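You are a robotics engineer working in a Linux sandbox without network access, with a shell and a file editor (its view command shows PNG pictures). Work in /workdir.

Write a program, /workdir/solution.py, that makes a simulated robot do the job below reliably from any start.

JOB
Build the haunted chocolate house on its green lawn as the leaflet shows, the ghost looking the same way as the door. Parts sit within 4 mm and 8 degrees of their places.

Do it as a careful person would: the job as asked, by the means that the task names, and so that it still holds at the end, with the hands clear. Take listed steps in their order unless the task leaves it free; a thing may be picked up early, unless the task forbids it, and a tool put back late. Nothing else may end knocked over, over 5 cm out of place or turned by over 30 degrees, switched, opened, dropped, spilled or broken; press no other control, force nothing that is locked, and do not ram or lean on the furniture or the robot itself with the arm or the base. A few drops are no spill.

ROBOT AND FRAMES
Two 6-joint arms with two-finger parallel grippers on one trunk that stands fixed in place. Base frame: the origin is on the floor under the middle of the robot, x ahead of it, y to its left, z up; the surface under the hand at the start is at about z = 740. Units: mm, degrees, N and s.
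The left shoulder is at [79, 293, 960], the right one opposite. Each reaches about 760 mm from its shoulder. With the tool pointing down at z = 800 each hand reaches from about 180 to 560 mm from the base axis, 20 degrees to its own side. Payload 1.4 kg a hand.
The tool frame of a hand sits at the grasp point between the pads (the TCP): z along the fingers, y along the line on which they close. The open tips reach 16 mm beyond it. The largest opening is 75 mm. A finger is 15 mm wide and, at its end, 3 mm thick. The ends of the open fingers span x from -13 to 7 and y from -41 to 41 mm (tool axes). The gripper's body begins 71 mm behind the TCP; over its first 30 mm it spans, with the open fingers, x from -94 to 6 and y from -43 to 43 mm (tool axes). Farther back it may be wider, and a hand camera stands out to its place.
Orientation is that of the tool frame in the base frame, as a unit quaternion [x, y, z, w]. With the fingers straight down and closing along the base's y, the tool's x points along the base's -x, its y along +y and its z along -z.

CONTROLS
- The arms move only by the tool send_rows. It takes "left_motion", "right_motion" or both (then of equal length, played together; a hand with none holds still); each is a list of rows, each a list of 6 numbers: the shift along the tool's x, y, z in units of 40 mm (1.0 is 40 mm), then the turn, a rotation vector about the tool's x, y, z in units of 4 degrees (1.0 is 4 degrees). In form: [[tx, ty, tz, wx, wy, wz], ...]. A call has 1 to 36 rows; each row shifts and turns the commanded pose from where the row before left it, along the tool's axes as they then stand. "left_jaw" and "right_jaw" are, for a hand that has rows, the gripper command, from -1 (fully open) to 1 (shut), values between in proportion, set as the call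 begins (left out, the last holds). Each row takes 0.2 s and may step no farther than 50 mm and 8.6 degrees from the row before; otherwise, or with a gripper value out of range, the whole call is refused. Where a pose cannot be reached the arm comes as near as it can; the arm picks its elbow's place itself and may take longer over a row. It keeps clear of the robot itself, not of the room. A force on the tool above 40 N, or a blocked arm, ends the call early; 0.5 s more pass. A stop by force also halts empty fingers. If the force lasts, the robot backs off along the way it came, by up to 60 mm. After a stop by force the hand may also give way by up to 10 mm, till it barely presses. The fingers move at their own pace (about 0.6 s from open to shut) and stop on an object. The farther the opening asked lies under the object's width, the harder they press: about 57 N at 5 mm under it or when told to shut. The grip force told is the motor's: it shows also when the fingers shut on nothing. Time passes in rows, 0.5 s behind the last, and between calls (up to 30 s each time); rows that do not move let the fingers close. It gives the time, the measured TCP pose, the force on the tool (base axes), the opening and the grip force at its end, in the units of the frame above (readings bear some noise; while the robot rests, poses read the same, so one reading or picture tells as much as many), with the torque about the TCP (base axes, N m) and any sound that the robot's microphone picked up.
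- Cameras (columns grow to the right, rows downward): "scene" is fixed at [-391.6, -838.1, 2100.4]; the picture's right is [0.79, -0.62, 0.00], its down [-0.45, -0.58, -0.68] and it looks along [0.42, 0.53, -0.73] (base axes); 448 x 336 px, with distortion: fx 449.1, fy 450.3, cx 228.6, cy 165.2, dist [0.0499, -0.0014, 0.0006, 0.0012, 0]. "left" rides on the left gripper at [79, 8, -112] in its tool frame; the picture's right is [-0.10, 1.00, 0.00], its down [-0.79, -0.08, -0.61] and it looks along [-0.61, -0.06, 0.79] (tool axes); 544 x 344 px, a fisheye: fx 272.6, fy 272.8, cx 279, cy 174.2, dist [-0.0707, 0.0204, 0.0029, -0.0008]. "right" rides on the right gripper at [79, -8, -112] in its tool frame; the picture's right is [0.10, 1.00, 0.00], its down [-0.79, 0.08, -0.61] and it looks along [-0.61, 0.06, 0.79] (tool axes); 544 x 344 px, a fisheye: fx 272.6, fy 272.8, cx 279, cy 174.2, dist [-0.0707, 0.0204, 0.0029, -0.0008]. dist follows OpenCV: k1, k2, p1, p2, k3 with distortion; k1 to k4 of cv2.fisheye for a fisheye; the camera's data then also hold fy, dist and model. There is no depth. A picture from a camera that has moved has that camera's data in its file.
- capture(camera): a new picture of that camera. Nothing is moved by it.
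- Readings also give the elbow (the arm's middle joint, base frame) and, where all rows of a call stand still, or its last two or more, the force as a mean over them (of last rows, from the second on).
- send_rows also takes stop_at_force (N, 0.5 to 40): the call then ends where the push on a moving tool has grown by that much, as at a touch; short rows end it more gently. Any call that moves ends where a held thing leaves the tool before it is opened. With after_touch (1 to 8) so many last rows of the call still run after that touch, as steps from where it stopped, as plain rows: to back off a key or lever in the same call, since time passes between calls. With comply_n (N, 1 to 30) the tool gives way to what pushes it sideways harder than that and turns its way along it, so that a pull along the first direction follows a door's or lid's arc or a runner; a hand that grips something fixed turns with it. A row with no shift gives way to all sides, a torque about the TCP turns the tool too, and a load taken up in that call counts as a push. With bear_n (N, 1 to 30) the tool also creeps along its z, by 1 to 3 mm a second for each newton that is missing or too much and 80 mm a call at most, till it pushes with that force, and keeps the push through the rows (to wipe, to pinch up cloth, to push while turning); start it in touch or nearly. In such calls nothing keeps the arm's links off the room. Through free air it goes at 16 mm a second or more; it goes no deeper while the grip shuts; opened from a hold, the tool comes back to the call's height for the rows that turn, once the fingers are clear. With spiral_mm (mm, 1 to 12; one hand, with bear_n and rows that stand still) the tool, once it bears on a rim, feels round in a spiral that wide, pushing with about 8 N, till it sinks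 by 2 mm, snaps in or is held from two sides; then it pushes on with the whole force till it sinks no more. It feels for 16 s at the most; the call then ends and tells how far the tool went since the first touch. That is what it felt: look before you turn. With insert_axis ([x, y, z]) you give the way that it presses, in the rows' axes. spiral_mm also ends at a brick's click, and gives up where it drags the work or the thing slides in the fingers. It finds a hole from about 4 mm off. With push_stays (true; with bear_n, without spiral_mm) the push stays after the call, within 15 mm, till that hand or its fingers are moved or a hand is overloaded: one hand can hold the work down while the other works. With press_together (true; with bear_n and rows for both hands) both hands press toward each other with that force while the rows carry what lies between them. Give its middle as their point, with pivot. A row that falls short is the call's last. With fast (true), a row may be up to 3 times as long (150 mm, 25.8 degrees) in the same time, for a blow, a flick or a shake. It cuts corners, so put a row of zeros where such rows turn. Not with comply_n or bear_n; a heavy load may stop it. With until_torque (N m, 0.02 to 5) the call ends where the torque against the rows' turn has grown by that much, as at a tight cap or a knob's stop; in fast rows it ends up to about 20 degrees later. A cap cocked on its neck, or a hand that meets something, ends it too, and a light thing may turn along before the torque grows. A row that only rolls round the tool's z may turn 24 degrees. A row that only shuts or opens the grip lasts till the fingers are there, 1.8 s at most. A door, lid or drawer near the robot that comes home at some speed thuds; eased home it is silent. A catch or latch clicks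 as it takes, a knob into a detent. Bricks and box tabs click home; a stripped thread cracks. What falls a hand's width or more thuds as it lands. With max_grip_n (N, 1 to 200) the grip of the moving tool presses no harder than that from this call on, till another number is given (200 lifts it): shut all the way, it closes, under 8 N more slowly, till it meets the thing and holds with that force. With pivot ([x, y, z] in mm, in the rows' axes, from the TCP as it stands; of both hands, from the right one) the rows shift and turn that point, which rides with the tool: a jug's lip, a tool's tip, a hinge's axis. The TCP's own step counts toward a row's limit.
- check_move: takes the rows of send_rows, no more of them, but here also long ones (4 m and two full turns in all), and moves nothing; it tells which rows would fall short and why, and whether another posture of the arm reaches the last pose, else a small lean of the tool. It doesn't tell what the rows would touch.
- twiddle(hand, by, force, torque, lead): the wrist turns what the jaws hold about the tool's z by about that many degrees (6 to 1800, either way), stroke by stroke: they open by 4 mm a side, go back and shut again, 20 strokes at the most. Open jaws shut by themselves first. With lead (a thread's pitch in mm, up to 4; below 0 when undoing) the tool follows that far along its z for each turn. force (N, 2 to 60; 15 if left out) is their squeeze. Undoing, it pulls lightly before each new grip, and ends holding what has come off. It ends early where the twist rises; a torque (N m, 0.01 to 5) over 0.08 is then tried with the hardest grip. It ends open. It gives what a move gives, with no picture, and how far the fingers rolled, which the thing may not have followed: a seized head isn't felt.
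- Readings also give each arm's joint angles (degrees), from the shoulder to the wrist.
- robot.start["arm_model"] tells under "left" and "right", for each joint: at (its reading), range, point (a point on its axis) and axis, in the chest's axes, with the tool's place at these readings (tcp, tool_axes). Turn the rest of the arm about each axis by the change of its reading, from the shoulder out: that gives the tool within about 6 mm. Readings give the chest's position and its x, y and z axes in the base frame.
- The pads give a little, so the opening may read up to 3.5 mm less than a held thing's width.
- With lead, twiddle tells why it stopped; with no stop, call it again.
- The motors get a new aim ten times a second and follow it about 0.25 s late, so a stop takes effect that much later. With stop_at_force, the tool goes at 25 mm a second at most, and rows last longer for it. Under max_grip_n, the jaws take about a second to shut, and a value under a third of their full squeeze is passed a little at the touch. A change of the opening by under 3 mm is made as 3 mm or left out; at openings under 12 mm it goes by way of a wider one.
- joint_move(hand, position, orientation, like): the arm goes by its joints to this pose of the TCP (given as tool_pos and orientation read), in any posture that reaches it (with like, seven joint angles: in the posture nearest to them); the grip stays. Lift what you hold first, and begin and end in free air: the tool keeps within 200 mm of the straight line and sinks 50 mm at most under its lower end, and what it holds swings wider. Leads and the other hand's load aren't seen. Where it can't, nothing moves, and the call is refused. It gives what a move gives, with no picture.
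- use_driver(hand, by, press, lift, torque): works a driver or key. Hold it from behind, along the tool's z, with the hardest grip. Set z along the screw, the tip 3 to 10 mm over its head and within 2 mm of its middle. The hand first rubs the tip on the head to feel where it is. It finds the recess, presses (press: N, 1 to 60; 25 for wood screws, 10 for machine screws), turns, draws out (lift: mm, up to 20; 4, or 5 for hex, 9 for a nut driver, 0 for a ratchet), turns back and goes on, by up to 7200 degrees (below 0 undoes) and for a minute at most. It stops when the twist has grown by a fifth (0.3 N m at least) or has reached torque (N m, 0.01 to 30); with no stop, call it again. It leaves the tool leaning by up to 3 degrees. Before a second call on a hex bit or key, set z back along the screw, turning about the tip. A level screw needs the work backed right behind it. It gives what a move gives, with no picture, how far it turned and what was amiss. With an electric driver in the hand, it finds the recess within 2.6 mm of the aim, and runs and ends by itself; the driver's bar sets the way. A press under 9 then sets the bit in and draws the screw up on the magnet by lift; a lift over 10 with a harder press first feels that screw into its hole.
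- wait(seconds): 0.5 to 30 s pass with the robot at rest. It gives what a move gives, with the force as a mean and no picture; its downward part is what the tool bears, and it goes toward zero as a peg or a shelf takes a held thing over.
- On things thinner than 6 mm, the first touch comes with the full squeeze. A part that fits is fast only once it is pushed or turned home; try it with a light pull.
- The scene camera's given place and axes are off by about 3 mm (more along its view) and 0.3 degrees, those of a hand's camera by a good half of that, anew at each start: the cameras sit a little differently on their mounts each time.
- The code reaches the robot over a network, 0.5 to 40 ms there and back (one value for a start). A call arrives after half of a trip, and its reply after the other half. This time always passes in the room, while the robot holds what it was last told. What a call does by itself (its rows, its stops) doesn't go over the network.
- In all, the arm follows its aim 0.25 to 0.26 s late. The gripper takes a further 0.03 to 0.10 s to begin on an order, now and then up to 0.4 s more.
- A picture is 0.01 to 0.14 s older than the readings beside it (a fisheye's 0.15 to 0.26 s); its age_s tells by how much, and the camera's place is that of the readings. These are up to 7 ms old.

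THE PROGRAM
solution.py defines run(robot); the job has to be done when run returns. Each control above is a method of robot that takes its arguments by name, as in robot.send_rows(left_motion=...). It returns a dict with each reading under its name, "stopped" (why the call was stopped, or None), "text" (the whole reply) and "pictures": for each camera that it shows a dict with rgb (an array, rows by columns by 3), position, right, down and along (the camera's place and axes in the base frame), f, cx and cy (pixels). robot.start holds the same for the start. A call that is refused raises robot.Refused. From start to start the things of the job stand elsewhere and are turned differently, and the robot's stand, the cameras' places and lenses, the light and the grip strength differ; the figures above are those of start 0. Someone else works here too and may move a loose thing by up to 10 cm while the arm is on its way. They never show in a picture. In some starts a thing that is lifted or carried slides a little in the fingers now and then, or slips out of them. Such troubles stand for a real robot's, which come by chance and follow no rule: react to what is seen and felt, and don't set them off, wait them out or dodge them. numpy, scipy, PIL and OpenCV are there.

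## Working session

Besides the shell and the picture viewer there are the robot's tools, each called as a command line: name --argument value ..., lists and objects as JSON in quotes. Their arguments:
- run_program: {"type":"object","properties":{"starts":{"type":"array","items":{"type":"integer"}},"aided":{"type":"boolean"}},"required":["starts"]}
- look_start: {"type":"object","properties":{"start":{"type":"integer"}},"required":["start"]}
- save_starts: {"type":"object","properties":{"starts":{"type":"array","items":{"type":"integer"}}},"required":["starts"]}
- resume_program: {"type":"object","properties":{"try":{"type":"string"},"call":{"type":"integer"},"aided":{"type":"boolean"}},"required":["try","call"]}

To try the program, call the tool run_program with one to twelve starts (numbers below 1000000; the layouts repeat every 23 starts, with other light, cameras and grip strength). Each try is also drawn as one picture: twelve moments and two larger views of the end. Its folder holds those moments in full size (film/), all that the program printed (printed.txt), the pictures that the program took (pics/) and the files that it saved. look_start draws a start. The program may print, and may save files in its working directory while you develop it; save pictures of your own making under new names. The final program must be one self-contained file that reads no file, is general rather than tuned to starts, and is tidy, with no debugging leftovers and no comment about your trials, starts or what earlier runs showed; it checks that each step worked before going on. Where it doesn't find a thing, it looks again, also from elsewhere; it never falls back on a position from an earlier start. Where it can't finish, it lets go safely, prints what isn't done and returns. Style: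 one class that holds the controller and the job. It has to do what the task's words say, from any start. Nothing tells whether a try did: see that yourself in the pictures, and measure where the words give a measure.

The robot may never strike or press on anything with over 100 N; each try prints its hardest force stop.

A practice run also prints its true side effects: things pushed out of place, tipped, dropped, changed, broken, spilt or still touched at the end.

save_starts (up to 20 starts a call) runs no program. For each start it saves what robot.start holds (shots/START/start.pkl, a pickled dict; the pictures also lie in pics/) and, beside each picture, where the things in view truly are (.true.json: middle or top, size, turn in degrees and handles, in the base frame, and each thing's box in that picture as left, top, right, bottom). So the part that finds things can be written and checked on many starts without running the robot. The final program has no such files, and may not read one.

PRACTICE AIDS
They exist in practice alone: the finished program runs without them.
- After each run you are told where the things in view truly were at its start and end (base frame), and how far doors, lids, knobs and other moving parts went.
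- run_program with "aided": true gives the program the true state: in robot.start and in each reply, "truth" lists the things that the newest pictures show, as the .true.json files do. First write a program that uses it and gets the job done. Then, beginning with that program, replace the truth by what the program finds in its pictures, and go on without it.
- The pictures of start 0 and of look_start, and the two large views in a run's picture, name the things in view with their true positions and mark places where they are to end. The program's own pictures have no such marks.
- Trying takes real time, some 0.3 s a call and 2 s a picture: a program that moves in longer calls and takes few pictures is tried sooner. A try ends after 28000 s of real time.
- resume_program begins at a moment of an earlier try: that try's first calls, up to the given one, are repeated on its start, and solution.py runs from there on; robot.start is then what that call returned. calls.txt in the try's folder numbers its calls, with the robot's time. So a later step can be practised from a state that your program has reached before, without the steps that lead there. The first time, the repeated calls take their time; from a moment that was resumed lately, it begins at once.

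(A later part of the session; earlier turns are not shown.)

```bash
cd /workdir && export OMP_NUM_THREADS=1 OPENBLAS_NUM_THREADS=1 && python3 - <<'E'
from ed import F
p=F('p4')
p.sub('''        if seat is None:
            raise RuntimeError(f'there is no place for the {arm.held.kind}')
        (self.insert if base and arm.held.kind in FOOT else self.set_down)(arm, base, seat)
        self.let_go(arm, base, seat)
''','''        if seat is not None:
            (self.insert if base and thing.kind in FOOT else self.set_down)(arm, base, seat)
            self.let_go(arm, base, seat)
        elif not self.pass_over(arm):
            raise RuntimeError(f'there is no place for the {thing.kind}')
''')
p.sub('''        """Offers the pinched part to the other hand, which takes it by a proper grasp."""''','''        """Offers the held part to the other hand, which takes it by a proper grasp. Returns False if they can't meet."""''')
p.sub("            return self.put(giver, None, [])\n","            return False\n")
p.sub('''        self.look(giver)
        self.park(giver)
''','''        self.look(giver)
        self.park(giver)
        return True
''')
p.sub('''            unsure = arm.held.kind == 'ghost' and arm.held.face.max() < 0.5
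            return self.pass_over(arm) if arm.grasp.pinch else self.put(arm, arm.held.base, [] if unsure else self.seats(arm.held))
''','''            if not (arm.grasp.pinch and self.pass_over(arm)):
                unsure = arm.held.kind == 'ghost' and arm.held.face.max() < 0.5
                self.put(arm, arm.held.base, [] if unsure else self.seats(arm.held))
            return
''')
p=F('p3')
p.sub("        if thing.kind not in LOOSE:\n            costs += np.min(","        if thing.kind not in ROUND:\n            costs += np.min(")
p.cut("    def rescue(self, thing):","    @staticmethod\n    def grasp_poses",'''    def rescue(self, thing):
        """The best plan to pinch a fallen part: for the other hand to take over, or else to set it down more upright."""
        pose, options, plans = self.place(thing), [], []
        chance = np.random.default_rng(thing.attempts)
        for arm, pinch in itertools.product(self.arms.values(), self.pinches(thing)):
            room = joint_room(self.joints_for(arm, np.array([shift(z=z) for z in (0, 2 * RISE)]) @ pose @ pinch.pose)).min()
            if room > 3:
                options.append((pinch.cost + 8 / room + 0.5 * chance.random(), arm, pinch))
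        for cost, arm, pinch in sorted(options, key=lambda option: option[0])[:120]:
            start = sum(plan.arm is arm and plan.met for plan in plans) < 3 and self.berth(arm, thing, pose, pinch, False)
            if start:
                meeting = len(plans) < 40 and self.meeting(arm, thing, pinch)
                cost += start.cost + (meeting.cost if meeting else 25 + 10 * pinch.pose[2, 2])
                plans.append(Record(arm=arm, thing=thing, grasp=pinch, gap=start.gap, way=start.empty, cost=cost, met=bool(meeting)))
        return min(plans, key=lambda plan: plan.cost, default=None)

''')
E
(timeout 550 python3 rt.py 0 0 roof pump spir ghos 2>&1; timeout 200 python3 rt.py 3 1 roof pump spir ghos 2>&1) | uniq -c | cut -c6-200 >/tmp/rt0.txt &  (timeout 250 python3 rt.py 7 0 pump 2>&1;timeout 250 python3 rt.py 11 0 2>&1) | uniq -c | cut -c6-200; wait; cat /tmp/rt0.txt
```

```text
 1 7 pumpkin tilt 139 [590. -30.] OK rescue(8.4,1s) | rP w40 c8.4 | lO w40 c2.8 1s
 1 7 pumpkin tilt 65 [520. -20.] OK rescue(21.2,6s) | rP w40 c21.2 | r w40 c6.0 | l w40 c9.2 12s
 1 7 pumpkin tilt 111 [557. -20.] OK rescue(9.6,1s) | rP w38 c9.6 | lO w40 c3.2 | l w40 c8.9 6s
 1 7 pumpkin tilt 70 [ 419. -126.] OK l w40 c8.4 2s
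 1 7 pumpkin tilt 90 [617. -93.] OK rescue(23.2,1s) | lP w40 c23.2 | l w40 c8.1 8s
 1 7 pumpkin tilt 180 [ 360. -120.] OK rescue(9.3,2s) | rP w40 c9.3 | lO w40 c6.0 | l w40 c9.0 4s
 1 11 side wall tilt 90 [360. 367.] OK rescue(25.2,1s) | lPs w64 c25.2 | rO w72 c21.0 | r w8 c10.1 3s
 1 11 side wall tilt 90 [380. 373.] OK rescue(25.2,1s) | lPs w64 c25.2 | rO w72 c21.0 | r w8 c7.3 2s
 1 11 moon gable tilt 90 [355. 352.] OK rescue(18.8,1s) | lPs w61 c18.8 | rO w8 c12.0 1s
 1 11 door gable tilt 90 [636. 393.] OK rescue(15.8,0s) | lPs w61 c15.8 | rO w8 c9.1 1s
 1 11 roof tilt 150 [ 587. -108.] OK rescue(11.5,1s) | rP w5 c11.5 | lO w19 c5.5 1s
 1 11 roof tilt 124 [ 605. -150.] OK rescue(10.6,0s) | rP w5 c10.6 | lO w19 c5.3 1s
 1 11 roof tilt 90 [ 582. -128.] OK r w26 c11.7 0s
 1 11 roof tilt 180 [ 600. -120.] OK rescue(10.9,1s) | rP w5 c10.9 | lO w19 c4.2 1s
 1 11 tower tilt 90 [ 558. -121.] OK rescue(8.9,0s) | rP w40 c8.9 | lO w40 c3.8 | l w40 c6.4 2s
 1 11 tower tilt 180 [ 600. -120.] OK rescue(8.6,1s) | rP w40 c8.6 | lO w40 c4.2 | l w40 c6.4 2s
 1 11 spire tilt 44 [ 567. -146.] OK r w46 c13.0 3s
 1 11 spire tilt 115 [581. -87.] OK rescue(9.8,1s) | rP w46 c9.8 | lO w46 c5.0 | l w46 c10.1 2s
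 1 11 spire tilt 180 [ 480. -200.] OK rescue(8.8,1s) | rP w46 c8.8 | lO w46 c5.0 2s
 1 11 tombstone tilt 90 [ 476. -100.] OK rescue(17.5,1s) | rPs w30 c17.5 | lO w8 c12.9 2s
 1 11 tombstone tilt 90 [ 492. -143.] OK rescue(10.4,1s) | rPs w30 c10.4 | lO w8 c5.9 1s
 1 11 pumpkin tilt 139 [526. -93.] OK rescue(10.7,1s) | rP w38 c10.7 | lO w40 c5.1 | l w40 c9.1 4s
 1 11 pumpkin tilt 65 [ 541. -199.] OK rescue(27.8,3s) | rP w38 c27.8 | r w40 c12.1 6s
 1 11 pumpkin tilt 111 [ 462. -150.] OK rescue(8.9,2s) | rP w38 c8.9 | lO w40 c3.5 | l w40 c9.1 4s
 1 11 pumpkin tilt 70 [ 420. -164.] OK rescue(24.9,6s) | rP w40 c24.9 | rescue(9.9,6s) | rP w40 c9.9 | lO w40 c4.8 | l w40 c9.1 18s
 1 11 pumpkin tilt 90 [575. -64.] OK rescue(23.0,2s) | rP w40 c23.0 | r w40 c8.2 7s
 1 11 pumpkin tilt 180 [ 560. -200.] OK rescue(9.5,1s) | rP w40 c9.5 | lO w40 c5.7 | l w40 c9.1 3s
 1 11 ghost tilt 95 [ 427. -222.] OK rescue(11.1,2s) | rP w33 c11.1 | lO w31 c5.1 | l w31 c6.5 4s
 1 0 roof tilt 150 [ 462. -162.] OK rescue(13.1,1s) | rP w5 c13.1 | lO w19 c6.5 2s
 1 0 roof tilt 124 [ 450. -168.] OK rescue(10.0,2s) | rP w5 c10.0 | lO w19 c4.9 2s
 1 0 roof tilt 90 [ 434. -186.] OK rescue(8.6,1s) | rP w5 c8.6 | lO w19 c3.8 2s
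 1 0 roof tilt 180 [ 400. -200.] OK rescue(11.5,1s) | rP w5 c11.5 | lO w19 c4.8 2s
 1 0 spire tilt 44 [ 456. -200.] OK r w46 c9.5 3s
 1 0 spire tilt 115 [ 499. -151.] OK rescue(7.5,0s) | rP w46 c7.5 | lO w46 c3.4 4s
 1 0 spire tilt 180 [ 440. -120.] OK rescue(9.7,2s) | lP w46 c9.7 | rO w46 c5.1 3s
 1 0 pumpkin tilt 139 [586. 282.] OK rescue(11.0,1s) | lP w38 c11.0 | rO w40 c5.6 | r w40 c7.9 3s
 1 0 pumpkin tilt 65 [ 341. -161.] OK r w40 c11.9 1s
 1 0 pumpkin tilt 111 [611. -23.] OK rescue(11.6,2s) | rP w38 c11.6 | lO w40 c4.2 | l w40 c11.6 6s
 1 0 pumpkin tilt 70 [619. -48.] OK rescue(22.6,1s) | rP w38 c22.6 | r w40 c7.9 6s
 1 0 pumpkin tilt 90 [224. 266.] OK rescue(24.9,2s) | lP w38 c24.9 | r w40 c8.6 6s
 1 0 pumpkin tilt 180 [240. 120.] OK rescue(10.1,2s) | lP w40 c10.1 | rO w40 c6.5 | r w40 c7.9 4s
 1 0 ghost tilt 95 [ 340. -145.] OK rescue(8.6,3s) | rP w33 c8.6 | lO w31 c3.7 | l w31 c6.4 6s
 1 3 roof tilt 150 [ 582. -117.] OK rescue(13.4,1s) | rP w5 c13.4 | lO w19 c6.8 1s
 1 3 roof tilt 124 [ 587. -188.] OK rescue(10.1,1s) | rP w5 c10.1 | lO w19 c4.7 1s
 1 3 roof tilt 90 [629. -97.] OK r w19 c8.5 1s
 1 3 roof tilt 180 [ 600. -120.] OK rescue(13.2,1s) | rP w5 c13.2 | lO w19 c6.6 2s
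 1 3 spire tilt 44 [ 374. -126.] OK l w46 c9.5 2s
 1 3 spire tilt 115 [ 443. -180.] OK rescue(7.6,1s) | rP w46 c7.6 | lO w46 c3.2 4s
 1 3 spire tilt 180 [ 600. -120.] OK rescue(8.1,1s) | rP w46 c8.1 | lO w46 c3.4 2s
 1 3 pumpkin tilt 139 [ 483. -106.] OK rescue(9.4,2s) | rP w38 c9.4 | lO w40 c4.2 | r w40 c7.7 5s
 1 3 pumpkin tilt 65 [ 342. -192.] OK r w40 c11.8 1s
 1 3 pumpkin tilt 111 [ 478. -140.] OK rescue(9.8,2s) | rP w38 c9.8 | lO w40 c4.7 | r w40 c7.6 6s
 1 3 pumpkin tilt 70 [ 430. -142.] OK r w40 c11.3 2s
 1 3 pumpkin tilt 90 [375. -64.] OK rescue(9.5,4s) | rP w38 c9.5 | lO w40 c4.9 | r w40 c7.6 9s
 1 3 pumpkin tilt 180 [600. -80.] OK rescue(10.2,2s) | rP w38 c10.2 | lO w40 c4.5 | r w40 c7.6 5s
 1 3 ghost tilt 95 [597.  65.] OK rescue(13.8,0s) | lP w33 c13.8 | rO w31 c7.1 | r w31 c7.4 4s
```

```bash
cd /workdir && export OMP_NUM_THREADS=1 OPENBLAS_NUM_THREADS=1 && cat > xdrop.py <<'E'

class Dropper(Dev):
    def travel(s, arm, joints, gap=None, alone=True):
        s.travelling = arm.held is not None and arm.held.number in s.to_drop
        try: return super().travel(arm, joints, gap, alone)
        finally: s.travelling = False

    def leave(s, arm):
        was, s.travelling = getattr(s, 'travelling', False), False
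        super().leave(arm)
        s.travelling = was

    def play(s, arm, postures, gap=None, pressing=False, **options):
        if getattr(s, 'travelling', False) and arm.held and arm.held.number in s.to_drop and len(postures) > 5:
            s.to_drop.remove(arm.held.number)
            k = 1 + int(s.rng.uniform(0, 0.6) * (len(postures) - 4))
            super().play(arm, postures[:k])
            super().play(arm, postures[k:k + 3], min(arm.grasp.width + 14, OPEN))
            s.say('DROPPED', arm.held.kind, s.place(arm.held)[:3, 3])
            return super().play(arm, postures[k + 2:k + 3], 0.0)
        return super().play(arm, postures, gap, pressing, **options)


def main(b):
    b.__class__ = Dropper
    here = np.array(b.robot.start['left_tool_pos'])
    st = int(np.argmin([length(pickle.load(open('/workdir/shots/%d/start.pkl' % k, 'rb'))['left_tool_pos'] - here) for k in range(23)]))
    b.rng = np.random.default_rng(st + SEED)
    b.attempt(b.survey)
    b.attempt(b.shift_lawn)
    b.parts = [b.parts[k] for k in GROUPS[st % len(GROUPS)]]
    b.to_drop = [p.number for p in b.parts]
    b.say('LAYOUT', st, [p.kind for p in b.parts])
    for part in b.parts:
        while not b.seated(part) and part.attempts < 10 and (part.base is b.lawn or b.seated(part.base)):
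            part.attempts += 1
            b.attempt(b.advance, part)
        b.say('RESULT', part.kind, b.seated(part), part.attempts)
        b.attempt(b.clear_hands) if b.holder() else None
SEED = 0
GROUPS = [(5, 6, 10), (0, 7, 9), (2, 3, 4), (10, 9, 5)]
E
./build.sh dev xdrop.py && python3 -c "
import ast,pickle,numpy as np;ast.parse(open('solution.py').read())
print(len({tuple(pickle.load(open('/workdir/shots/%d/start.pkl' % k, 'rb'))['left_tool_pos']) for k in range(23)}))"
```

```text
23
```

run_program --starts '[0,1,2,3,4,5,6,7,8,9,10,11]' --aided true

```text
start 0: the program ran to its end; ended at 860 s after 463 calls; force stops 0; side effects: none; picture: runs/026_start0/film.png
truly, at the start (base frame, mm): chocolate lawn middle [433.0, 119.0, 748.0], turned -121.0 degrees; moon gable middle [501.0, 379.0, 807.0], turned -111.0 degrees; door gable middle [456.0, 396.0, 807.0], turned -111.0 degrees; purple roof middle [495.0, -170.0, 786.0], turned -90.0 degrees; side wall middle [411.0, 413.0, 780.0], turned -111.0 degrees; side wall middle [367.0, 430.0, 780.0], turned -111.0 degrees; round tower middle [276.0, -230.0, 799.0], turned 180.0 degrees; purple spire middle [487.0, -298.0, 772.0], turned 147.0 degrees; tombstone middle [332.0, 474.0, 770.0], turned -111.0 degrees; tombstone middle [312.0, 421.0, 770.0], turned -111.0 degrees; chocolate ghost middle [315.0, -90.0, 769.0], turned -75.0 degrees; chocolate pumpkin middle [599.0, -119.0, 763.0], turned -41.0 degrees; slotted block middle [411.0, 413.0, 749.0], turned -111.0 degrees
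truly, at the end (base frame, mm): chocolate lawn middle [433.0, 119.0, 748.0], turned -121.0 degrees; moon gable middle [501.0, 379.0, 807.0], turned -111.0 degrees; door gable middle [456.0, 396.0, 807.0], turned -111.0 degrees; purple roof middle [495.0, -170.0, 786.0], turned -90.0 degrees; side wall middle [411.0, 413.0, 780.0], turned -111.0 degrees; side wall middle [367.0, 430.0, 780.0], turned -111.0 degrees; round tower middle [420.0, 33.0, 805.0], turned 158.0 degrees; purple spire middle [420.0, 32.0, 887.0], turned -125.0 degrees; tombstone middle [332.0, 474.0, 770.0], turned -111.0 degrees; tombstone middle [312.0, 421.0, 770.0], turned -111.0 degrees; chocolate ghost middle [347.0, 68.0, 775.0], turned -123.0 degrees; chocolate pumpkin middle [599.0, -119.0, 763.0], turned -41.0 degrees; slotted block middle [411.0, 413.0, 749.0], turned -111.0 degrees
real 1248 s, cpu 154 s, sim 860 s, left 0

start 1: the program ran to its end; ended at 567 s after 337 calls; force stops 0; side effects: none; picture: runs/026_start1/film.png
truly, at the start (base frame, mm): chocolate lawn middle [509.0, 31.0, 748.0], turned -24.0 degrees; moon gable middle [655.0, 283.0, 807.0], turned -95.0 degrees; door gable middle [607.0, 287.0, 807.0], turned -95.0 degrees; purple roof middle [641.0, -258.0, 786.0], turned -81.0 degrees; side wall middle [560.0, 291.0, 780.0], turned -95.0 degrees; side wall middle [512.0, 295.0, 780.0], turned -95.0 degrees; round tower middle [438.0, -219.0, 799.0], turned 85.0 degrees; purple spire middle [476.0, -368.0, 772.0], turned 88.0 degrees; tombstone middle [466.0, 327.0, 770.0], turned -95.0 degrees; tombstone middle [462.0, 271.0, 770.0], turned -95.0 degrees; chocolate ghost middle [618.0, -398.0, 769.0], turned -123.0 degrees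; chocolate pumpkin middle [373.0, -308.0, 763.0], turned -140.0 degrees; slotted block middle [560.0, 291.0, 749.0], turned -95.0 degrees
truly, at the end (base frame, mm): chocolate lawn middle [426.0, -22.0, 748.0], turned -101.0 degrees; moon gable middle [655.0, 283.0, 807.0], turned -95.0 degrees; door gable middle [607.0, 287.0, 807.0], turned -95.0 degrees; purple roof middle [641.0, -258.0, 786.0], turned -81.0 degrees; side wall middle [560.0, 291.0, 780.0], turned -95.0 degrees; side wall middle [528.0, 143.0, 747.0], turned -161.0 degrees; round tower middle [438.0, -219.0, 799.0], turned 85.0 degrees; purple spire middle [476.0, -368.0, 772.0], turned 87.0 degrees; tombstone middle [377.0, 42.0, 768.0], turned 79.0 degrees; tombstone middle [462.0, 271.0, 770.0], turned -95.0 degrees; chocolate ghost middle [618.0, -398.0, 769.0], turned -123.0 degrees; chocolate pumpkin middle [366.0, -40.0, 769.0], turned 64.0 degrees
real 903 s, cpu 101 s, sim 567 s, left 1

start 2: the program ran to its end; ended at 1279 s after 755 calls; force stops 0; side effects: none; picture: runs/026_start2/film.png
truly, at the start (base frame, mm): chocolate lawn middle [461.0, 221.0, 748.0], turned -1.0 degrees; moon gable middle [529.0, 514.0, 807.0], turned -62.0 degrees; door gable middle [486.0, 491.0, 807.0], turned -62.0 degrees; purple roof middle [448.0, -196.0, 786.0], turned -85.0 degrees; side wall middle [444.0, 469.0, 780.0], turned -62.0 degrees; side wall middle [401.0, 447.0, 780.0], turned -62.0 degrees; round tower middle [544.0, 9.0, 799.0], turned -52.0 degrees; purple spire middle [284.0, -206.0, 772.0], turned 41.0 degrees; tombstone middle [346.0, 449.0, 770.0], turned -62.0 degrees; tombstone middle [372.0, 400.0, 770.0], turned -62.0 degrees; chocolate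 ghost middle [323.0, -12.0, 769.0], turned 73.0 degrees; chocolate pumpkin middle [256.0, 294.0, 763.0], turned -29.0 degrees; slotted block middle [444.0, 469.0, 749.0], turned -62.0 degrees; leaflet middle [783.0, 161.0, 873.0], turned -91.0 degrees
truly, at the end (base frame, mm): chocolate lawn middle [461.0, 221.0, 748.0], turned -1.0 degrees; moon gable middle [502.0, 500.0, 804.0], turned -62.0 degrees; door gable middle [477.0, 486.0, 807.0], turned -62.0 degrees; purple roof middle [439.0, 244.0, 802.0], turned 180.0 degrees; side wall middle [444.0, 469.0, 780.0], turned -62.0 degrees; side wall middle [401.0, 447.0, 780.0], turned -62.0 degrees; round tower middle [544.0, 9.0, 799.0], turned -52.0 degrees; purple spire middle [284.0, -206.0, 772.0], turned 41.0 degrees; tombstone middle [346.0, 449.0, 770.0], turned -62.0 degrees; tombstone middle [372.0, 399.0, 770.0], turned -62.0 degrees; chocolate ghost middle [323.0, -12.0, 769.0], turned 73.0 degrees; chocolate pumpkin middle [256.0, 294.0, 763.0], turned -29.0 degrees; slotted block middle [443.0, 469.0, 749.0], turned -62.0 degrees; leaflet middle [783.0, 161.0, 873.0], turned -91.0 degrees
real 2060 s, cpu 369 s, sim 1279 s, left 3

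start 3: the program ran to its end; ended at 600 s after 428 calls; force stops 0; side effects: none; picture: runs/026_start3/film.png
truly, at the start (base frame, mm): chocolate lawn middle [436.0, 110.0, 748.0], turned -103.0 degrees; moon gable middle [566.0, 374.0, 807.0], turned -97.0 degrees; door gable middle [519.0, 380.0, 807.0], turned -97.0 degrees; purple roof middle [646.0, -33.0, 786.0], turned -87.0 degrees; side wall middle [471.0, 386.0, 780.0], turned -97.0 degrees; side wall middle [424.0, 393.0, 780.0], turned -97.0 degrees; round tower middle [351.0, -203.0, 799.0], turned -11.0 degrees; purple spire middle [638.0, 110.0, 772.0], turned 101.0 degrees; tombstone middle [380.0, 427.0, 770.0], turned -97.0 degrees; tombstone middle [372.0, 371.0, 770.0], turned -97.0 degrees; chocolate ghost middle [450.0, -334.0, 769.0], turned 75.0 degrees; chocolate pumpkin middle [543.0, -275.0, 763.0], turned -124.0 degrees; slotted block middle [471.0, 386.0, 749.0], turned -97.0 degrees
truly, at the end (base frame, mm): chocolate lawn middle [436.0, 110.0, 748.0], turned -103.0 degrees; moon gable middle [566.0, 374.0, 807.0], turned -97.0 degrees; door gable middle [519.0, 380.0, 807.0], turned -97.0 degrees; purple roof middle [646.0, -33.0, 786.0], turned -87.0 degrees; side wall middle [471.0, 386.0, 780.0], turned -97.0 degrees; side wall middle [424.0, 393.0, 780.0], turned -97.0 degrees; round tower middle [450.0, 25.0, 805.0], turned -6.0 degrees; purple spire middle [638.0, 110.0, 772.0], turned 101.0 degrees; tombstone middle [380.0, 427.0, 770.0], turned -97.0 degrees; tombstone middle [372.0, 371.0, 770.0], turned -97.0 degrees; chocolate ghost middle [370.0, 35.0, 775.0], turned -110.0 degrees; chocolate pumpkin middle [405.0, -88.0, 760.0],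 turned -90.0 degrees; slotted block middle [471.0, 386.0, 749.0], turned -97.0 degrees; leaflet middle [871.0, 170.0, 873.0], turned -82.0 degrees
real 993 s, cpu 80 s, sim 600 s, left 1

start 4: the program ran to its end; ended at 1073 s after 590 calls; force stops 0; side effects: hh ghost on the floor; picture: runs/026_start4/film.png
truly, at the start (base frame, mm): chocolate lawn middle [413.0, 122.0, 748.0], turned 87.0 degrees; moon gable middle [502.0, 416.0, 807.0], turned -78.0 degrees; door gable middle [455.0, 406.0, 807.0], turned -78.0 degrees; purple roof middle [446.0, -252.0, 786.0], turned -98.0 degrees; side wall middle [408.0, 395.0, 780.0], turned -78.0 degrees; side wall middle [361.0, 385.0, 780.0], turned -78.0 degrees; round tower middle [374.0, -127.0, 799.0], turned 63.0 degrees; purple spire middle [259.0, 11.0, 772.0], turned 29.0 degrees; tombstone middle [308.0, 402.0, 770.0], turned -78.0 degrees; tombstone middle [320.0, 347.0, 770.0], turned -78.0 degrees; chocolate ghost middle [211.0, 226.0, 769.0], turned -9.0 degrees; chocolate pumpkin middle [287.0, -85.0, 763.0], turned 117.0 degrees; slotted block middle [408.0, 395.0, 749.0], turned -78.0 degrees
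truly, at the end (base frame, mm): chocolate lawn middle [380.0, 116.0, 748.0], turned 142.0 degrees; moon gable middle [502.0, 416.0, 807.0], turned -78.0 degrees; door gable middle [455.0, 406.0, 807.0], turned -78.0 degrees; purple roof middle [446.0, -252.0, 786.0], turned -98.0 degrees; side wall middle [408.0, 395.0, 780.0], turned -78.0 degrees; side wall middle [361.0, 385.0, 780.0], turned -78.0 degrees; round tower middle [297.0, 141.0, 805.0], turned -54.0 degrees; purple spire middle [298.0, 142.0, 887.0], turned -95.0 degrees; tombstone middle [308.0, 402.0, 770.0], turned -78.0 degrees; tombstone middle [320.0, 347.0, 770.0], turned -78.0 degrees; chocolate pumpkin middle [273.0, -87.0, 763.0], turned 92.0 degrees; slotted block middle [408.0, 395.0, 749.0], turned -78.0 degrees; utensil crock middle [780.0, 700.0, 820.0], turned -90.0 degrees; leaflet middle [770.0, 159.0, 873.0], turned -94.0 degrees
real 1574 s, cpu 211 s, sim 1073 s, left 1

start 5: the program ran to its end; ended at 753 s after 451 calls; force stops 0; side effects: none; picture: runs/026_start5/film.png
truly, at the start (base frame, mm): chocolate lawn middle [551.0, 160.0, 748.0], turned 1.0 degrees; moon gable middle [668.0, 366.0, 807.0], turned -123.0 degrees; door gable middle [628.0, 392.0, 807.0], turned -123.0 degrees; purple roof middle [581.0, -30.0, 786.0], turned -5.0 degrees; side wall middle [587.0, 418.0, 780.0], turned -123.0 degrees; side wall middle [547.0, 444.0, 780.0], turned -123.0 degrees; round tower middle [361.0, -51.0, 799.0], turned -122.0 degrees; purple spire middle [358.0, -157.0, 772.0], turned -109.0 degrees; tombstone middle [522.0, 494.0, 770.0], turned -123.0 degrees; tombstone middle [492.0, 447.0, 770.0], turned -123.0 degrees; chocolate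 ghost middle [511.0, -162.0, 769.0], turned 69.0 degrees; chocolate pumpkin middle [409.0, 333.0, 763.0], turned -140.0 degrees
truly, at the end (base frame, mm): chocolate lawn middle [475.0, 196.0, 748.0], turned 1.0 degrees; moon gable middle [668.0, 366.0, 807.0], turned -123.0 degrees; door gable middle [628.0, 392.0, 807.0], turned -123.0 degrees; purple roof middle [581.0, -30.0, 786.0], turned -5.0 degrees; side wall middle [587.0, 418.0, 780.0], turned -123.0 degrees; side wall middle [399.0, 218.0, 778.0], turned 92.0 degrees; round tower middle [361.0, -51.0, 799.0], turned -122.0 degrees; purple spire middle [358.0, -157.0, 772.0], turned -109.0 degrees; tombstone middle [492.0, 447.0, 770.0], turned -123.0 degrees; chocolate ghost middle [511.0, -162.0, 769.0], turned 69.0 degrees; chocolate pumpkin middle [514.0, -288.0, 760.0], turned -152.0 degrees; cake tin middle [880.0, -370.0, 777.0], turned -90.0 degrees
real 1140 s, cpu 149 s, sim 753 s, left 2

start 6: the program ran to its end; ended at 1414 s after 838 calls; force stops 0; side effects: none; picture: runs/026_start6/film.png
truly, at the start (base frame, mm): chocolate lawn middle [504.0, 167.0, 748.0], turned -112.0 degrees; moon gable middle [544.0, 418.0, 807.0], turned -116.0 degrees; door gable middle [501.0, 439.0, 807.0], turned -116.0 degrees; purple roof middle [612.0, -106.0, 786.0], turned -10.0 degrees; side wall middle [458.0, 460.0, 780.0], turned -116.0 degrees; side wall middle [415.0, 481.0, 780.0], turned -116.0 degrees; round tower middle [383.0, -208.0, 799.0], turned -131.0 degrees; purple spire middle [297.0, -2.0, 772.0], turned -16.0 degrees; tombstone middle [384.0, 527.0, 770.0], turned -116.0 degrees; tombstone middle [359.0, 476.0, 770.0], turned -116.0 degrees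; chocolate ghost middle [412.0, -41.0, 769.0], turned -87.0 degrees; chocolate pumpkin middle [299.0, -108.0, 763.0], turned 160.0 degrees; slotted block middle [458.0, 460.0, 749.0], turned -116.0 degrees
truly, at the end (base frame, mm): chocolate lawn middle [428.0, 174.0, 748.0], turned -168.0 degrees; moon gable middle [597.0, 236.0, 752.0], turned -132.0 degrees; door gable middle [448.0, 206.0, 805.0], turned -168.0 degrees; purple roof middle [461.0, 146.0, 824.0], turned 12.0 degrees; side wall middle [458.0, 460.0, 780.0], turned -116.0 degrees; side wall middle [415.0, 481.0, 780.0], turned -116.0 degrees; round tower middle [383.0, -208.0, 799.0], turned -131.0 degrees; purple spire middle [297.0, -2.0, 772.0], turned -16.0 degrees; tombstone middle [384.0, 527.0, 770.0], turned -116.0 degrees; tombstone middle [359.0, 476.0, 770.0], turned -116.0 degrees; chocolate ghost middle [412.0, -41.0, 769.0], turned -87.0 degrees; chocolate pumpkin middle [299.0, -108.0, 763.0], turned 160.0 degrees; leaflet middle [805.0, 168.0, 873.0], turned -89.0 degrees; slotted block middle [458.0, 460.0, 749.0], turned -116.0 degrees
real 2048 s, cpu 266 s, sim 1414 s, left 2

start 7: the program ran to its end; ended at 470 s after 306 calls; force stops 0; side effects: none; picture: runs/026_start7/film.png
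truly, at the start (base frame, mm): chocolate lawn middle [524.0, 207.0, 748.0], turned 176.0 degrees; moon gable middle [569.0, 411.0, 807.0], turned -95.0 degrees; door gable middle [521.0, 415.0, 807.0], turned -95.0 degrees; purple roof middle [619.0, -49.0, 786.0], turned -109.0 degrees; side wall middle [473.0, 420.0, 780.0], turned -95.0 degrees; side wall middle [425.0, 424.0, 780.0], turned -95.0 degrees; round tower middle [480.0, -112.0, 799.0], turned -126.0 degrees; purple spire middle [566.0, -317.0, 772.0], turned -154.0 degrees; tombstone middle [380.0, 457.0, 770.0], turned -95.0 degrees; tombstone middle [375.0, 401.0, 770.0], turned -95.0 degrees; chocolate ghost middle [432.0, 12.0, 769.0], turned -113.0 degrees; chocolate pumpkin middle [423.0, -295.0, 763.0], turned 93.0 degrees; slotted block middle [473.0, 420.0, 749.0], turned -95.0 degrees
truly, at the end (base frame, mm): chocolate lawn middle [461.0, 174.0, 748.0], turned 177.0 degrees; moon gable middle [569.0, 411.0, 807.0], turned -95.0 degrees; door gable middle [521.0, 415.0, 807.0], turned -95.0 degrees; purple roof middle [619.0, -49.0, 786.0], turned -109.0 degrees; side wall middle [473.0, 420.0, 780.0], turned -95.0 degrees; side wall middle [425.0, 424.0, 780.0], turned -95.0 degrees; round tower middle [380.0, 147.0, 805.0], turned -83.0 degrees; purple spire middle [566.0, -317.0, 772.0], turned -154.0 degrees; tombstone middle [380.0, 457.0, 770.0], turned -95.0 degrees; tombstone middle [375.0, 401.0, 770.0], turned -95.0 degrees; chocolate ghost middle [375.0, 227.0, 775.0], turned 171.0 degrees; chocolate pumpkin middle [436.0, 231.0, 769.0], turned 42.0 degrees; slotted block middle [473.0, 420.0, 749.0], turned -95.0 degrees
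real 787 s, cpu 75 s, sim 470 s, left 0

start 8: the program ran to its end; ended at 528 s after 356 calls; force stops 0; side effects: none; picture: runs/026_start8/film.png
truly, at the start (base frame, mm): chocolate lawn middle [497.0, 182.0, 748.0], turned -26.0 degrees; moon gable middle [572.0, 495.0, 807.0], turned -74.0 degrees; door gable middle [526.0, 482.0, 807.0], turned -74.0 degrees; purple roof middle [489.0, -72.0, 786.0], turned 81.0 degrees; side wall middle [479.0, 469.0, 780.0], turned -74.0 degrees; side wall middle [433.0, 456.0, 780.0], turned -74.0 degrees; round tower middle [624.0, -36.0, 799.0], turned -171.0 degrees; purple spire middle [351.0, -70.0, 772.0], turned 177.0 degrees; tombstone middle [379.0, 470.0, 770.0], turned -74.0 degrees; tombstone middle [394.0, 416.0, 770.0], turned -74.0 degrees; chocolate ghost middle [346.0, -230.0, 769.0], turned 119.0 degrees; chocolate pumpkin middle [506.0, -198.0, 763.0], turned 51.0 degrees; slotted block middle [479.0, 469.0, 749.0], turned -74.0 degrees
truly, at the end (base frame, mm): chocolate lawn middle [420.0, 176.0, 748.0], turned -27.0 degrees; moon gable middle [572.0, 495.0, 807.0], turned -74.0 degrees; door gable middle [526.0, 482.0, 807.0], turned -74.0 degrees; purple roof middle [489.0, -73.0, 786.0], turned 81.0 degrees; side wall middle [479.0, 469.0, 780.0], turned -74.0 degrees; side wall middle [433.0, 456.0, 780.0], turned -74.0 degrees; round tower middle [506.0, 168.0, 805.0], turned -127.0 degrees; purple spire middle [752.0, -57.0, 755.0], turned 161.0 degrees; tombstone middle [379.0, 470.0, 770.0], turned -74.0 degrees; tombstone middle [394.0, 416.0, 770.0], turned -74.0 degrees; chocolate ghost middle [477.0, 94.0, 775.0], turned -27.0 degrees; chocolate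 pumpkin middle [506.0, -198.0, 763.0], turned 51.0 degrees; leaflet middle [808.0, 251.0, 873.0], turned -96.0 degrees; slotted block middle [479.0, 469.0, 749.0], turned -74.0 degrees
real 919 s, cpu 92 s, sim 528 s, left 1

start 9: the program ran to its end; ended at 364 s after 223 calls; force stops 1, the hardest at 44 N; side effects: none; picture: runs/026_start9/film.png
truly, at the start (base frame, mm): chocolate lawn middle [418.0, 98.0, 748.0], turned -93.0 degrees; moon gable middle [536.0, 359.0, 807.0], turned -83.0 degrees; door gable middle [488.0, 354.0, 807.0], turned -83.0 degrees; purple roof middle [472.0, -254.0, 786.0], turned 14.0 degrees; side wall middle [440.0, 348.0, 780.0], turned -83.0 degrees; side wall middle [392.0, 343.0, 780.0], turned -83.0 degrees; round tower middle [342.0, -177.0, 799.0], turned -23.0 degrees; purple spire middle [453.0, -91.0, 772.0], turned 166.0 degrees; tombstone middle [342.0, 365.0, 770.0], turned -83.0 degrees; tombstone middle [348.0, 309.0, 770.0], turned -83.0 degrees; chocolate ghost middle [267.0, -49.0, 769.0], turned 135.0 degrees; chocolate pumpkin middle [535.0, -89.0, 763.0], turned 116.0 degrees; slotted block middle [440.0, 348.0, 749.0], turned -83.0 degrees
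truly, at the end (base frame, mm): chocolate lawn middle [418.0, 98.0, 748.0], turned -93.0 degrees; moon gable middle [535.0, 359.0, 807.0], turned -83.0 degrees; door gable middle [488.0, 353.0, 807.0], turned -83.0 degrees; purple roof middle [472.0, -254.0, 786.0], turned 14.0 degrees; side wall middle [440.0, 348.0, 780.0], turned -83.0 degrees; side wall middle [402.0, 242.0, 754.0], turned 4.0 degrees; round tower middle [342.0, -177.0, 799.0], turned -23.0 degrees; purple spire middle [453.0, -90.0, 772.0], turned 164.0 degrees; tombstone middle [281.0, 364.0, 744.0], turned -35.0 degrees; tombstone middle [348.0, 309.0, 770.0], turned -83.0 degrees; chocolate pumpkin middle [609.0, -113.0, 759.0], turned 17.0 degrees; leaflet middle [726.0, 104.0, 873.0], turned -95.0 degrees; slotted block middle [440.0, 348.0, 749.0], turned -83.0 degrees; cake tin middle [780.0, -470.0, 777.0], turned -90.0 degrees
real 617 s, cpu 104 s, sim 364 s, left 3

start 10: the program ran to its end; ended at 418 s after 279 calls; force stops 0; side effects: none; picture: runs/026_start10/film.png
truly, at the start (base frame, mm): chocolate lawn middle [404.0, 48.0, 748.0], turned -163.0 degrees; moon gable middle [432.0, 382.0, 807.0], turned -64.0 degrees; door gable middle [389.0, 361.0, 807.0], turned -64.0 degrees; purple roof middle [525.0, -323.0, 786.0], turned 49.0 degrees; side wall middle [346.0, 340.0, 780.0], turned -64.0 degrees; side wall middle [303.0, 319.0, 780.0], turned -64.0 degrees; round tower middle [302.0, -203.0, 799.0], turned 64.0 degrees; purple spire middle [252.0, -362.0, 772.0], turned -151.0 degrees; tombstone middle [247.0, 323.0, 770.0], turned -64.0 degrees; tombstone middle [272.0, 273.0, 770.0], turned -64.0 degrees; chocolate ghost middle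 [398.0, -160.0, 769.0], turned 141.0 degrees; chocolate pumpkin middle [342.0, -373.0, 763.0], turned 132.0 degrees; slotted block middle [346.0, 340.0, 749.0], turned -64.0 degrees
truly, at the end (base frame, mm): chocolate lawn middle [370.0, 54.0, 748.0], turned 180.0 degrees; moon gable middle [395.0, -9.0, 805.0], turned 0.0 degrees; door gable middle [395.0, 73.0, 805.0], turned 180.0 degrees; purple roof middle [395.0, 31.0, 852.0], turned 180.0 degrees; side wall middle [346.0, 340.0, 780.0], turned -64.0 degrees; side wall middle [303.0, 319.0, 780.0], turned -64.0 degrees; round tower middle [302.0, -203.0, 799.0], turned 64.0 degrees; purple spire middle [252.0, -362.0, 772.0], turned -151.0 degrees; tombstone middle [247.0, 323.0, 770.0], turned -64.0 degrees; tombstone middle [272.0, 273.0, 770.0], turned -64.0 degrees; chocolate ghost middle [398.0, -160.0, 769.0], turned 141.0 degrees; chocolate pumpkin middle [342.0, -373.0, 763.0], turned 132.0 degrees; slotted block middle [346.0, 340.0, 749.0], turned -64.0 degrees; leaflet middle [758.0, 105.0, 873.0], turned -89.0 degrees
real 707 s, cpu 56 s, sim 418 s, left 0

start 11: the program ran to its end; ended at 427 s after 251 calls; force stops 0; side effects: none; picture: runs/026_start11/film.png
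truly, at the start (base frame, mm): chocolate lawn middle [541.0, 132.0, 748.0], turned 103.0 degrees; moon gable middle [659.0, 384.0, 807.0], turned -105.0 degrees; door gable middle [612.0, 396.0, 807.0], turned -105.0 degrees; purple roof middle [607.0, -231.0, 786.0], turned -100.0 degrees; side wall middle [566.0, 409.0, 780.0], turned -105.0 degrees; side wall middle [520.0, 422.0, 780.0], turned -105.0 degrees; round tower middle [500.0, -407.0, 799.0], turned 11.0 degrees; purple spire middle [472.0, -150.0, 772.0], turned 139.0 degrees; tombstone middle [481.0, 461.0, 770.0], turned -105.0 degrees; tombstone middle [466.0, 407.0, 770.0], turned -105.0 degrees; chocolate ghost middle [407.0, -258.0, 769.0], turned -157.0 degrees; chocolate pumpkin middle [398.0, -74.0, 763.0], turned -116.0 degrees; slotted block middle [566.0, 409.0, 749.0], turned -105.0 degrees
truly, at the end (base frame, mm): chocolate lawn middle [463.0, 95.0, 748.0], turned -98.0 degrees; moon gable middle [659.0, 384.0, 807.0], turned -105.0 degrees; door gable middle [612.0, 396.0, 807.0], turned -105.0 degrees; purple roof middle [609.0, -229.0, 786.0], turned -100.0 degrees; side wall middle [566.0, 409.0, 780.0], turned -105.0 degrees; side wall middle [520.0, 422.0, 780.0], turned -105.0 degrees; round tower middle [483.0, 10.0, 805.0], turned -109.0 degrees; purple spire middle [391.0, -154.0, 772.0], turned 141.0 degrees; tombstone middle [481.0, 461.0, 770.0], turned -105.0 degrees; tombstone middle [466.0, 407.0, 770.0], turned -105.0 degrees; chocolate ghost middle [403.0, 15.0, 775.0], turned -97.0 degrees; chocolate pumpkin middle [462.0, -180.0, 759.0], turned -142.0 degrees; slotted block middle [566.0, 409.0, 749.0], turned -105.0 degrees; leaflet middle [924.0, 19.0,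 873.0], turned -93.0 degrees
real 741 s, cpu 78 s, sim 427 s, left 1
```

```bash
cd /workdir && cat > dl.sh <<'E'
#!/bin/bash
# dl.sh RUN : recovery story
for r in "$@"; do echo "== $r"; grep -E 'Trouble|STOP|DROPPED|RESULT|RESCUE|seek fallen|TAKE|Traceback|Error|Not done|colours' runs/$r/log.txt | sed -E 's/ +/ /g; s/\[ /[/g; s/\.[0-9]+\]/]/; s/Trouble: //; s/^\[([0-9]+) [0-9]+\]/\1/; s/ lean [^w]*w / w/; s/ gap [0-9.]+//; s/seek fallen ([a-z ]+) ([0-9.]+) [0-9. ]*\|/SF \2 |/; s/ [0-9.]+s( |$)/ /' | uniq -c | sed -E 's/^ +1 //' | cut -c1-170; done
E
chmod +x dl.sh; ./dl.sh 026_start0 026_start3 026_start7 026_start11 | grep -v colours
```

```text
== 026_start0
26 TAKE tower right w40 cost 6.5
40 DROPPED tower [372.1 -108.5 853.9]
the tower slipped out
66 SF 0.88 | 0.62 0.64 0.29 0.36 0.35 0.30 0.37 0.19 (array([245.2, -145.9, 761.1]), 'tilt 90') [([241.0, -140.0, 760.0], 90)]
66 RESCUE tower 7.819771167584376 
66 TAKE tower right w40 pinch cost 7.8
the tower is not where it was
89 SF 0.97 | 0.59 0.57 0.26 0.32 0.31 0.32 0.23 0.37 (array([246.9, -146.2, 760.2]), 'tilt 90') [([241.0, -140.0, 760.0], 90)]
89 RESCUE tower 8.236573286232964 
89 TAKE tower right w40 pinch cost 8.2
the tower is not where it was
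112 SF 0.89 | 0.62 0.61 0.32 0.32 0.20 0.28 0.33 0.27 (array([247.7, -146.5, 759.9]), 'tilt 90') [([241.0, -140.0, 760.0], 90)]
112 RESCUE tower 7.943242428111313 
112 TAKE tower right w40 pinch cost 7.9
the tower is not where it was
135 SF 0.96 | 0.59 0.59 0.29 0.28 0.29 0.32 0.24 0.34 (array([248.5, -146.7, 760. ]), 'tilt 90') [([241.0, -140.0, 760.0], 90)]
135 RESCUE tower 8.15869244974373 
135 TAKE tower right w40 pinch cost 8.2
the tower is not where it was
158 SF 0.90 | 0.59 0.29 0.61 0.28 0.32 0.32 0.29 0.16 (array([250.7, -146.4, 761.1]), 'tilt 91') [([241.0, -140.0, 760.0], 90)]
158 RESCUE tower 7.40430770763818 
158 TAKE tower right w40 pinch cost 7.4
the tower is not where it was
181 SF 0.87 | 0.60 0.33 0.60 0.29 0.25 0.31 0.31 0.18 (array([250.8, -147. , 759.9]), 'tilt 90') [([241.0, -140.0, 760.0], 90)]
181 RESCUE tower 7.948845052851406 
181 TAKE tower right w40 pinch cost 7.9
the tower is not where it was
204 SF 0.92 | 0.61 0.61 0.30 0.35 0.32 0.31 0.36 0.33 (array([251.5, -147.2, 760.2]), 'tilt 90') [([241.0, -140.0, 760.0], 90)]
204 RESCUE tower 7.013856625718839 
204 TAKE tower right w40 pinch cost 7.0
220 TAKE tower left w40 over cost 2.4
278 RESULT tower True 10
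278 TAKE spire right w46 cost 10.6
291 DROPPED spire [525.7 -186.9 910.9]
the spire slipped out
315 SF 1.80 | 0.40 0.88 0.39 0.42 0.42 0.32 0.34 0.35 (array([634.5, -251.2, 756.2]), 'tilt 114') [([620.0, -254.0, 755.0], 115)]
315 RESCUE spire 10.515884892299173 
315 TAKE spire right w46 pinch cost 10.5
331 TAKE spire left w46 over cost 5.8
369 RESULT spire True 4
369 TAKE ghost right w31 cost 6.5
383 DROPPED ghost [349.6 -26.6 830.3]
the ghost slipped out
409 SF 1.46 | 0.82 0.23 0.39 0.39 0.25 0.16 0.24 0.31 (array([330. , -85.3, 770.3]), 'tilt 0') [([320.0, -81.0, 769.0], 0)]
412 TAKE ghost right w31 cost 6.4
463 RESULT ghost True 2
== 026_start3
the ghost is not where it was
45 TAKE ghost right w31 cost 6.3
58 DROPPED ghost [465.6 -346.7 819.6]
the ghost slipped out
82 SF 1.60 | 0.84 0.34 0.28 0.24 0.25 0.24 0.28 0.25 (array([457.8, -404.4, 770.8]), 'tilt 0') [([456.0, -401.0, 769.0], 0)]
94 TAKE ghost right w31 cost 6.3
147 RESULT ghost True 3
147 TAKE pumpkin right w39.5 cost 7.2
160 DROPPED pumpkin [520.7 -129. 814.5]
the pumpkin slipped out
186 SF 2.35 | 0.78 0.66 0.53 0.58 0.74 0.60 0.52 0.70 (array([543.9, -237.6, 763.5]), 'tilt 177') [([541.0, -236.0, 763.0], 0)]
186 RESCUE pumpkin 9.893088713512139 
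186 TAKE pumpkin right w39.5 pinch cost 9.9
202 TAKE pumpkin left w39.5 over cost 5.6
the pumpkin did not go in
330 TAKE pumpkin right w39.5 cost 7.2
the pumpkin is not where it was
336 TAKE pumpkin right w39.5 cost 7.2
the pumpkin is not where it was
342 TAKE pumpkin right w39.5 cost 7.2
the pumpkin is not where it was
348 TAKE pumpkin right w39.5 cost 7.2
the pumpkin is not where it was
354 TAKE pumpkin right w39.5 cost 7.2
the pumpkin is not where it was
357 RESULT pumpkin False 10
357 TAKE tower right w40 cost 6.3
370 DROPPED tower [448.1 -53.9 822.9]
371 STOP right [0.5, -0.3, -0.3] [31.2, 42.4, 0.0, 59.2, 66.9, 86.6, -8.1] None
the tower slipped out
391 SF 0.64 | 0.57 0.47 0.17 0.77 0.36 0.36 0.31 0.21 (array([416.3, -125.4, 800. ]), 'tilt 5') [([415.0, -128.0, 799.0], 0)]
391 TAKE tower right w40 cost 8.3
428 RESULT tower True 2
== 026_start7
26 TAKE lawn left w49 cost 6.1
42 TAKE ghost left w31 cost 6.2
the ghost is not where it was
51 TAKE ghost left w31 cost 6.3
64 DROPPED ghost [400.6 108.6 829.7]
the ghost slipped out
89 SF 1.60 | 0.42 0.79 0.43 0.29 0.27 0.25 0.31 0.23 (array([404.5, 34.7, 771.2]), 'tilt 0') [([410.0, 29.0, 769.0], 0)]
102 TAKE ghost left w31 cost 6.2
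168 RESULT ghost True 3
168 TAKE pumpkin right w39.5 cost 9.6
181 DROPPED pumpkin [506.2 72.5 920.7]
182 STOP right [-0.3, -0.2, -1.4] [37.9, 37.1, 0.0, 68.6, 25.2, 85.3, 7.7] None
the pumpkin slipped out
201 SF 2.26 | 0.54 0.86 0.52 0.42 0.46 0.38 0.51 0.34 (array([464.3, 50.4, 760.6]), 'tilt 81') [([469.0, 45.0, 759.0], 82)]
201 TAKE pumpkin left w39.5 cost 9.0
234 RESULT pumpkin True 2
234 TAKE tower right w40 cost 6.4
248 DROPPED tower [420.3 95.9 827.3]
249 STOP right [0.6, 1.9, -0.1] [47.0, 46.3, 0.0, 49.9, 54.4, 85.4, -1.1] None
the tower slipped out
269 SF 0.59 | 0.75 0.77 0.26 0.16 0.32 0.65 0.16 0.24 (array([461.4, 0.2, 799.9]), 'tilt 0') [([466.0, -5.0, 799.0], 0)]
269 TAKE tower right w40 cost 6.4
306 RESULT tower True 2
== 026_start11
26 TAKE lawn left w32 cost 10.9
44 TAKE ghost right w31 cost 6.5
58 DROPPED ghost [431.5 -162.9 823.9]
59 STOP right [-0.5, 0.6, 0.2] [25.3, 37.4, 0.0, 83.2, 60.2, 88.4, -59.6] None
the ghost slipped out
77 SF 1.64 | 0.83 0.33 0.40 0.34 0.26 0.34 0.31 0.26 (array([410.6, -249.1, 770.9]), 'tilt 1') [([412.0, -248.0, 769.0], 0)]
86 TAKE ghost right w31 cost 6.2
127 RESULT ghost True 2
127 TAKE pumpkin right w39.5 cost 7.3
140 DROPPED pumpkin [418.2 41.9 884.8]
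141 STOP right [0.0, 1.1, 0.2] [42.6, 40.6, 0.0, 64.2, 54.2, 80.7, -27.8] None
the pumpkin slipped out
161 SF 2.01 | 0.52 0.80 0.46 0.34 0.46 0.42 0.41 0.41 (array([461.1, -180. , 759.2]), 'tilt 82') [([462.0, -180.0, 759.0], 82)]
161 RESCUE pumpkin None 
no hand can pick up the pumpkin
161 RESCUE pumpkin None 
no hand can pick up the pumpkin
161 RESCUE pumpkin None 
no hand can pick up the pumpkin
161 RESCUE pumpkin None 
no hand can pick up the pumpkin
161 RESCUE pumpkin None 
no hand can pick up the pumpkin
161 RESCUE pumpkin None 
no hand can pick up the pumpkin
161 RESCUE pumpkin None 
no hand can pick up the pumpkin
161 RESCUE pumpkin None 
no hand can pick up the pumpkin
161 RESCUE pumpkin None 
no hand can pick up the pumpkin
161 RESULT pumpkin False 10
161 TAKE tower right w40 cost 6.4
174 DROPPED tower [556.8 -176.5 891.5]
175 STOP right [-2.3, -0.1, -1.2] [13.7, 33.4, 0.0, 62.2, 53.5, 88.6, -2.1] None
the tower slipped out
193 SF 0.55 | 0.46 0.73 0.54 0.33 0.44 0.00 0.00 0.00 (array([531.8, -378.9, 800.1]), 'tilt 180') [([533.0, -378.0, 799.0], 0)]
193 RESCUE tower 10.036966338266392 
193 TAKE tower right w40 pinch cost 10.0
209 TAKE tower left w40 over cost 6.2
251 RESULT tower True 4
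```

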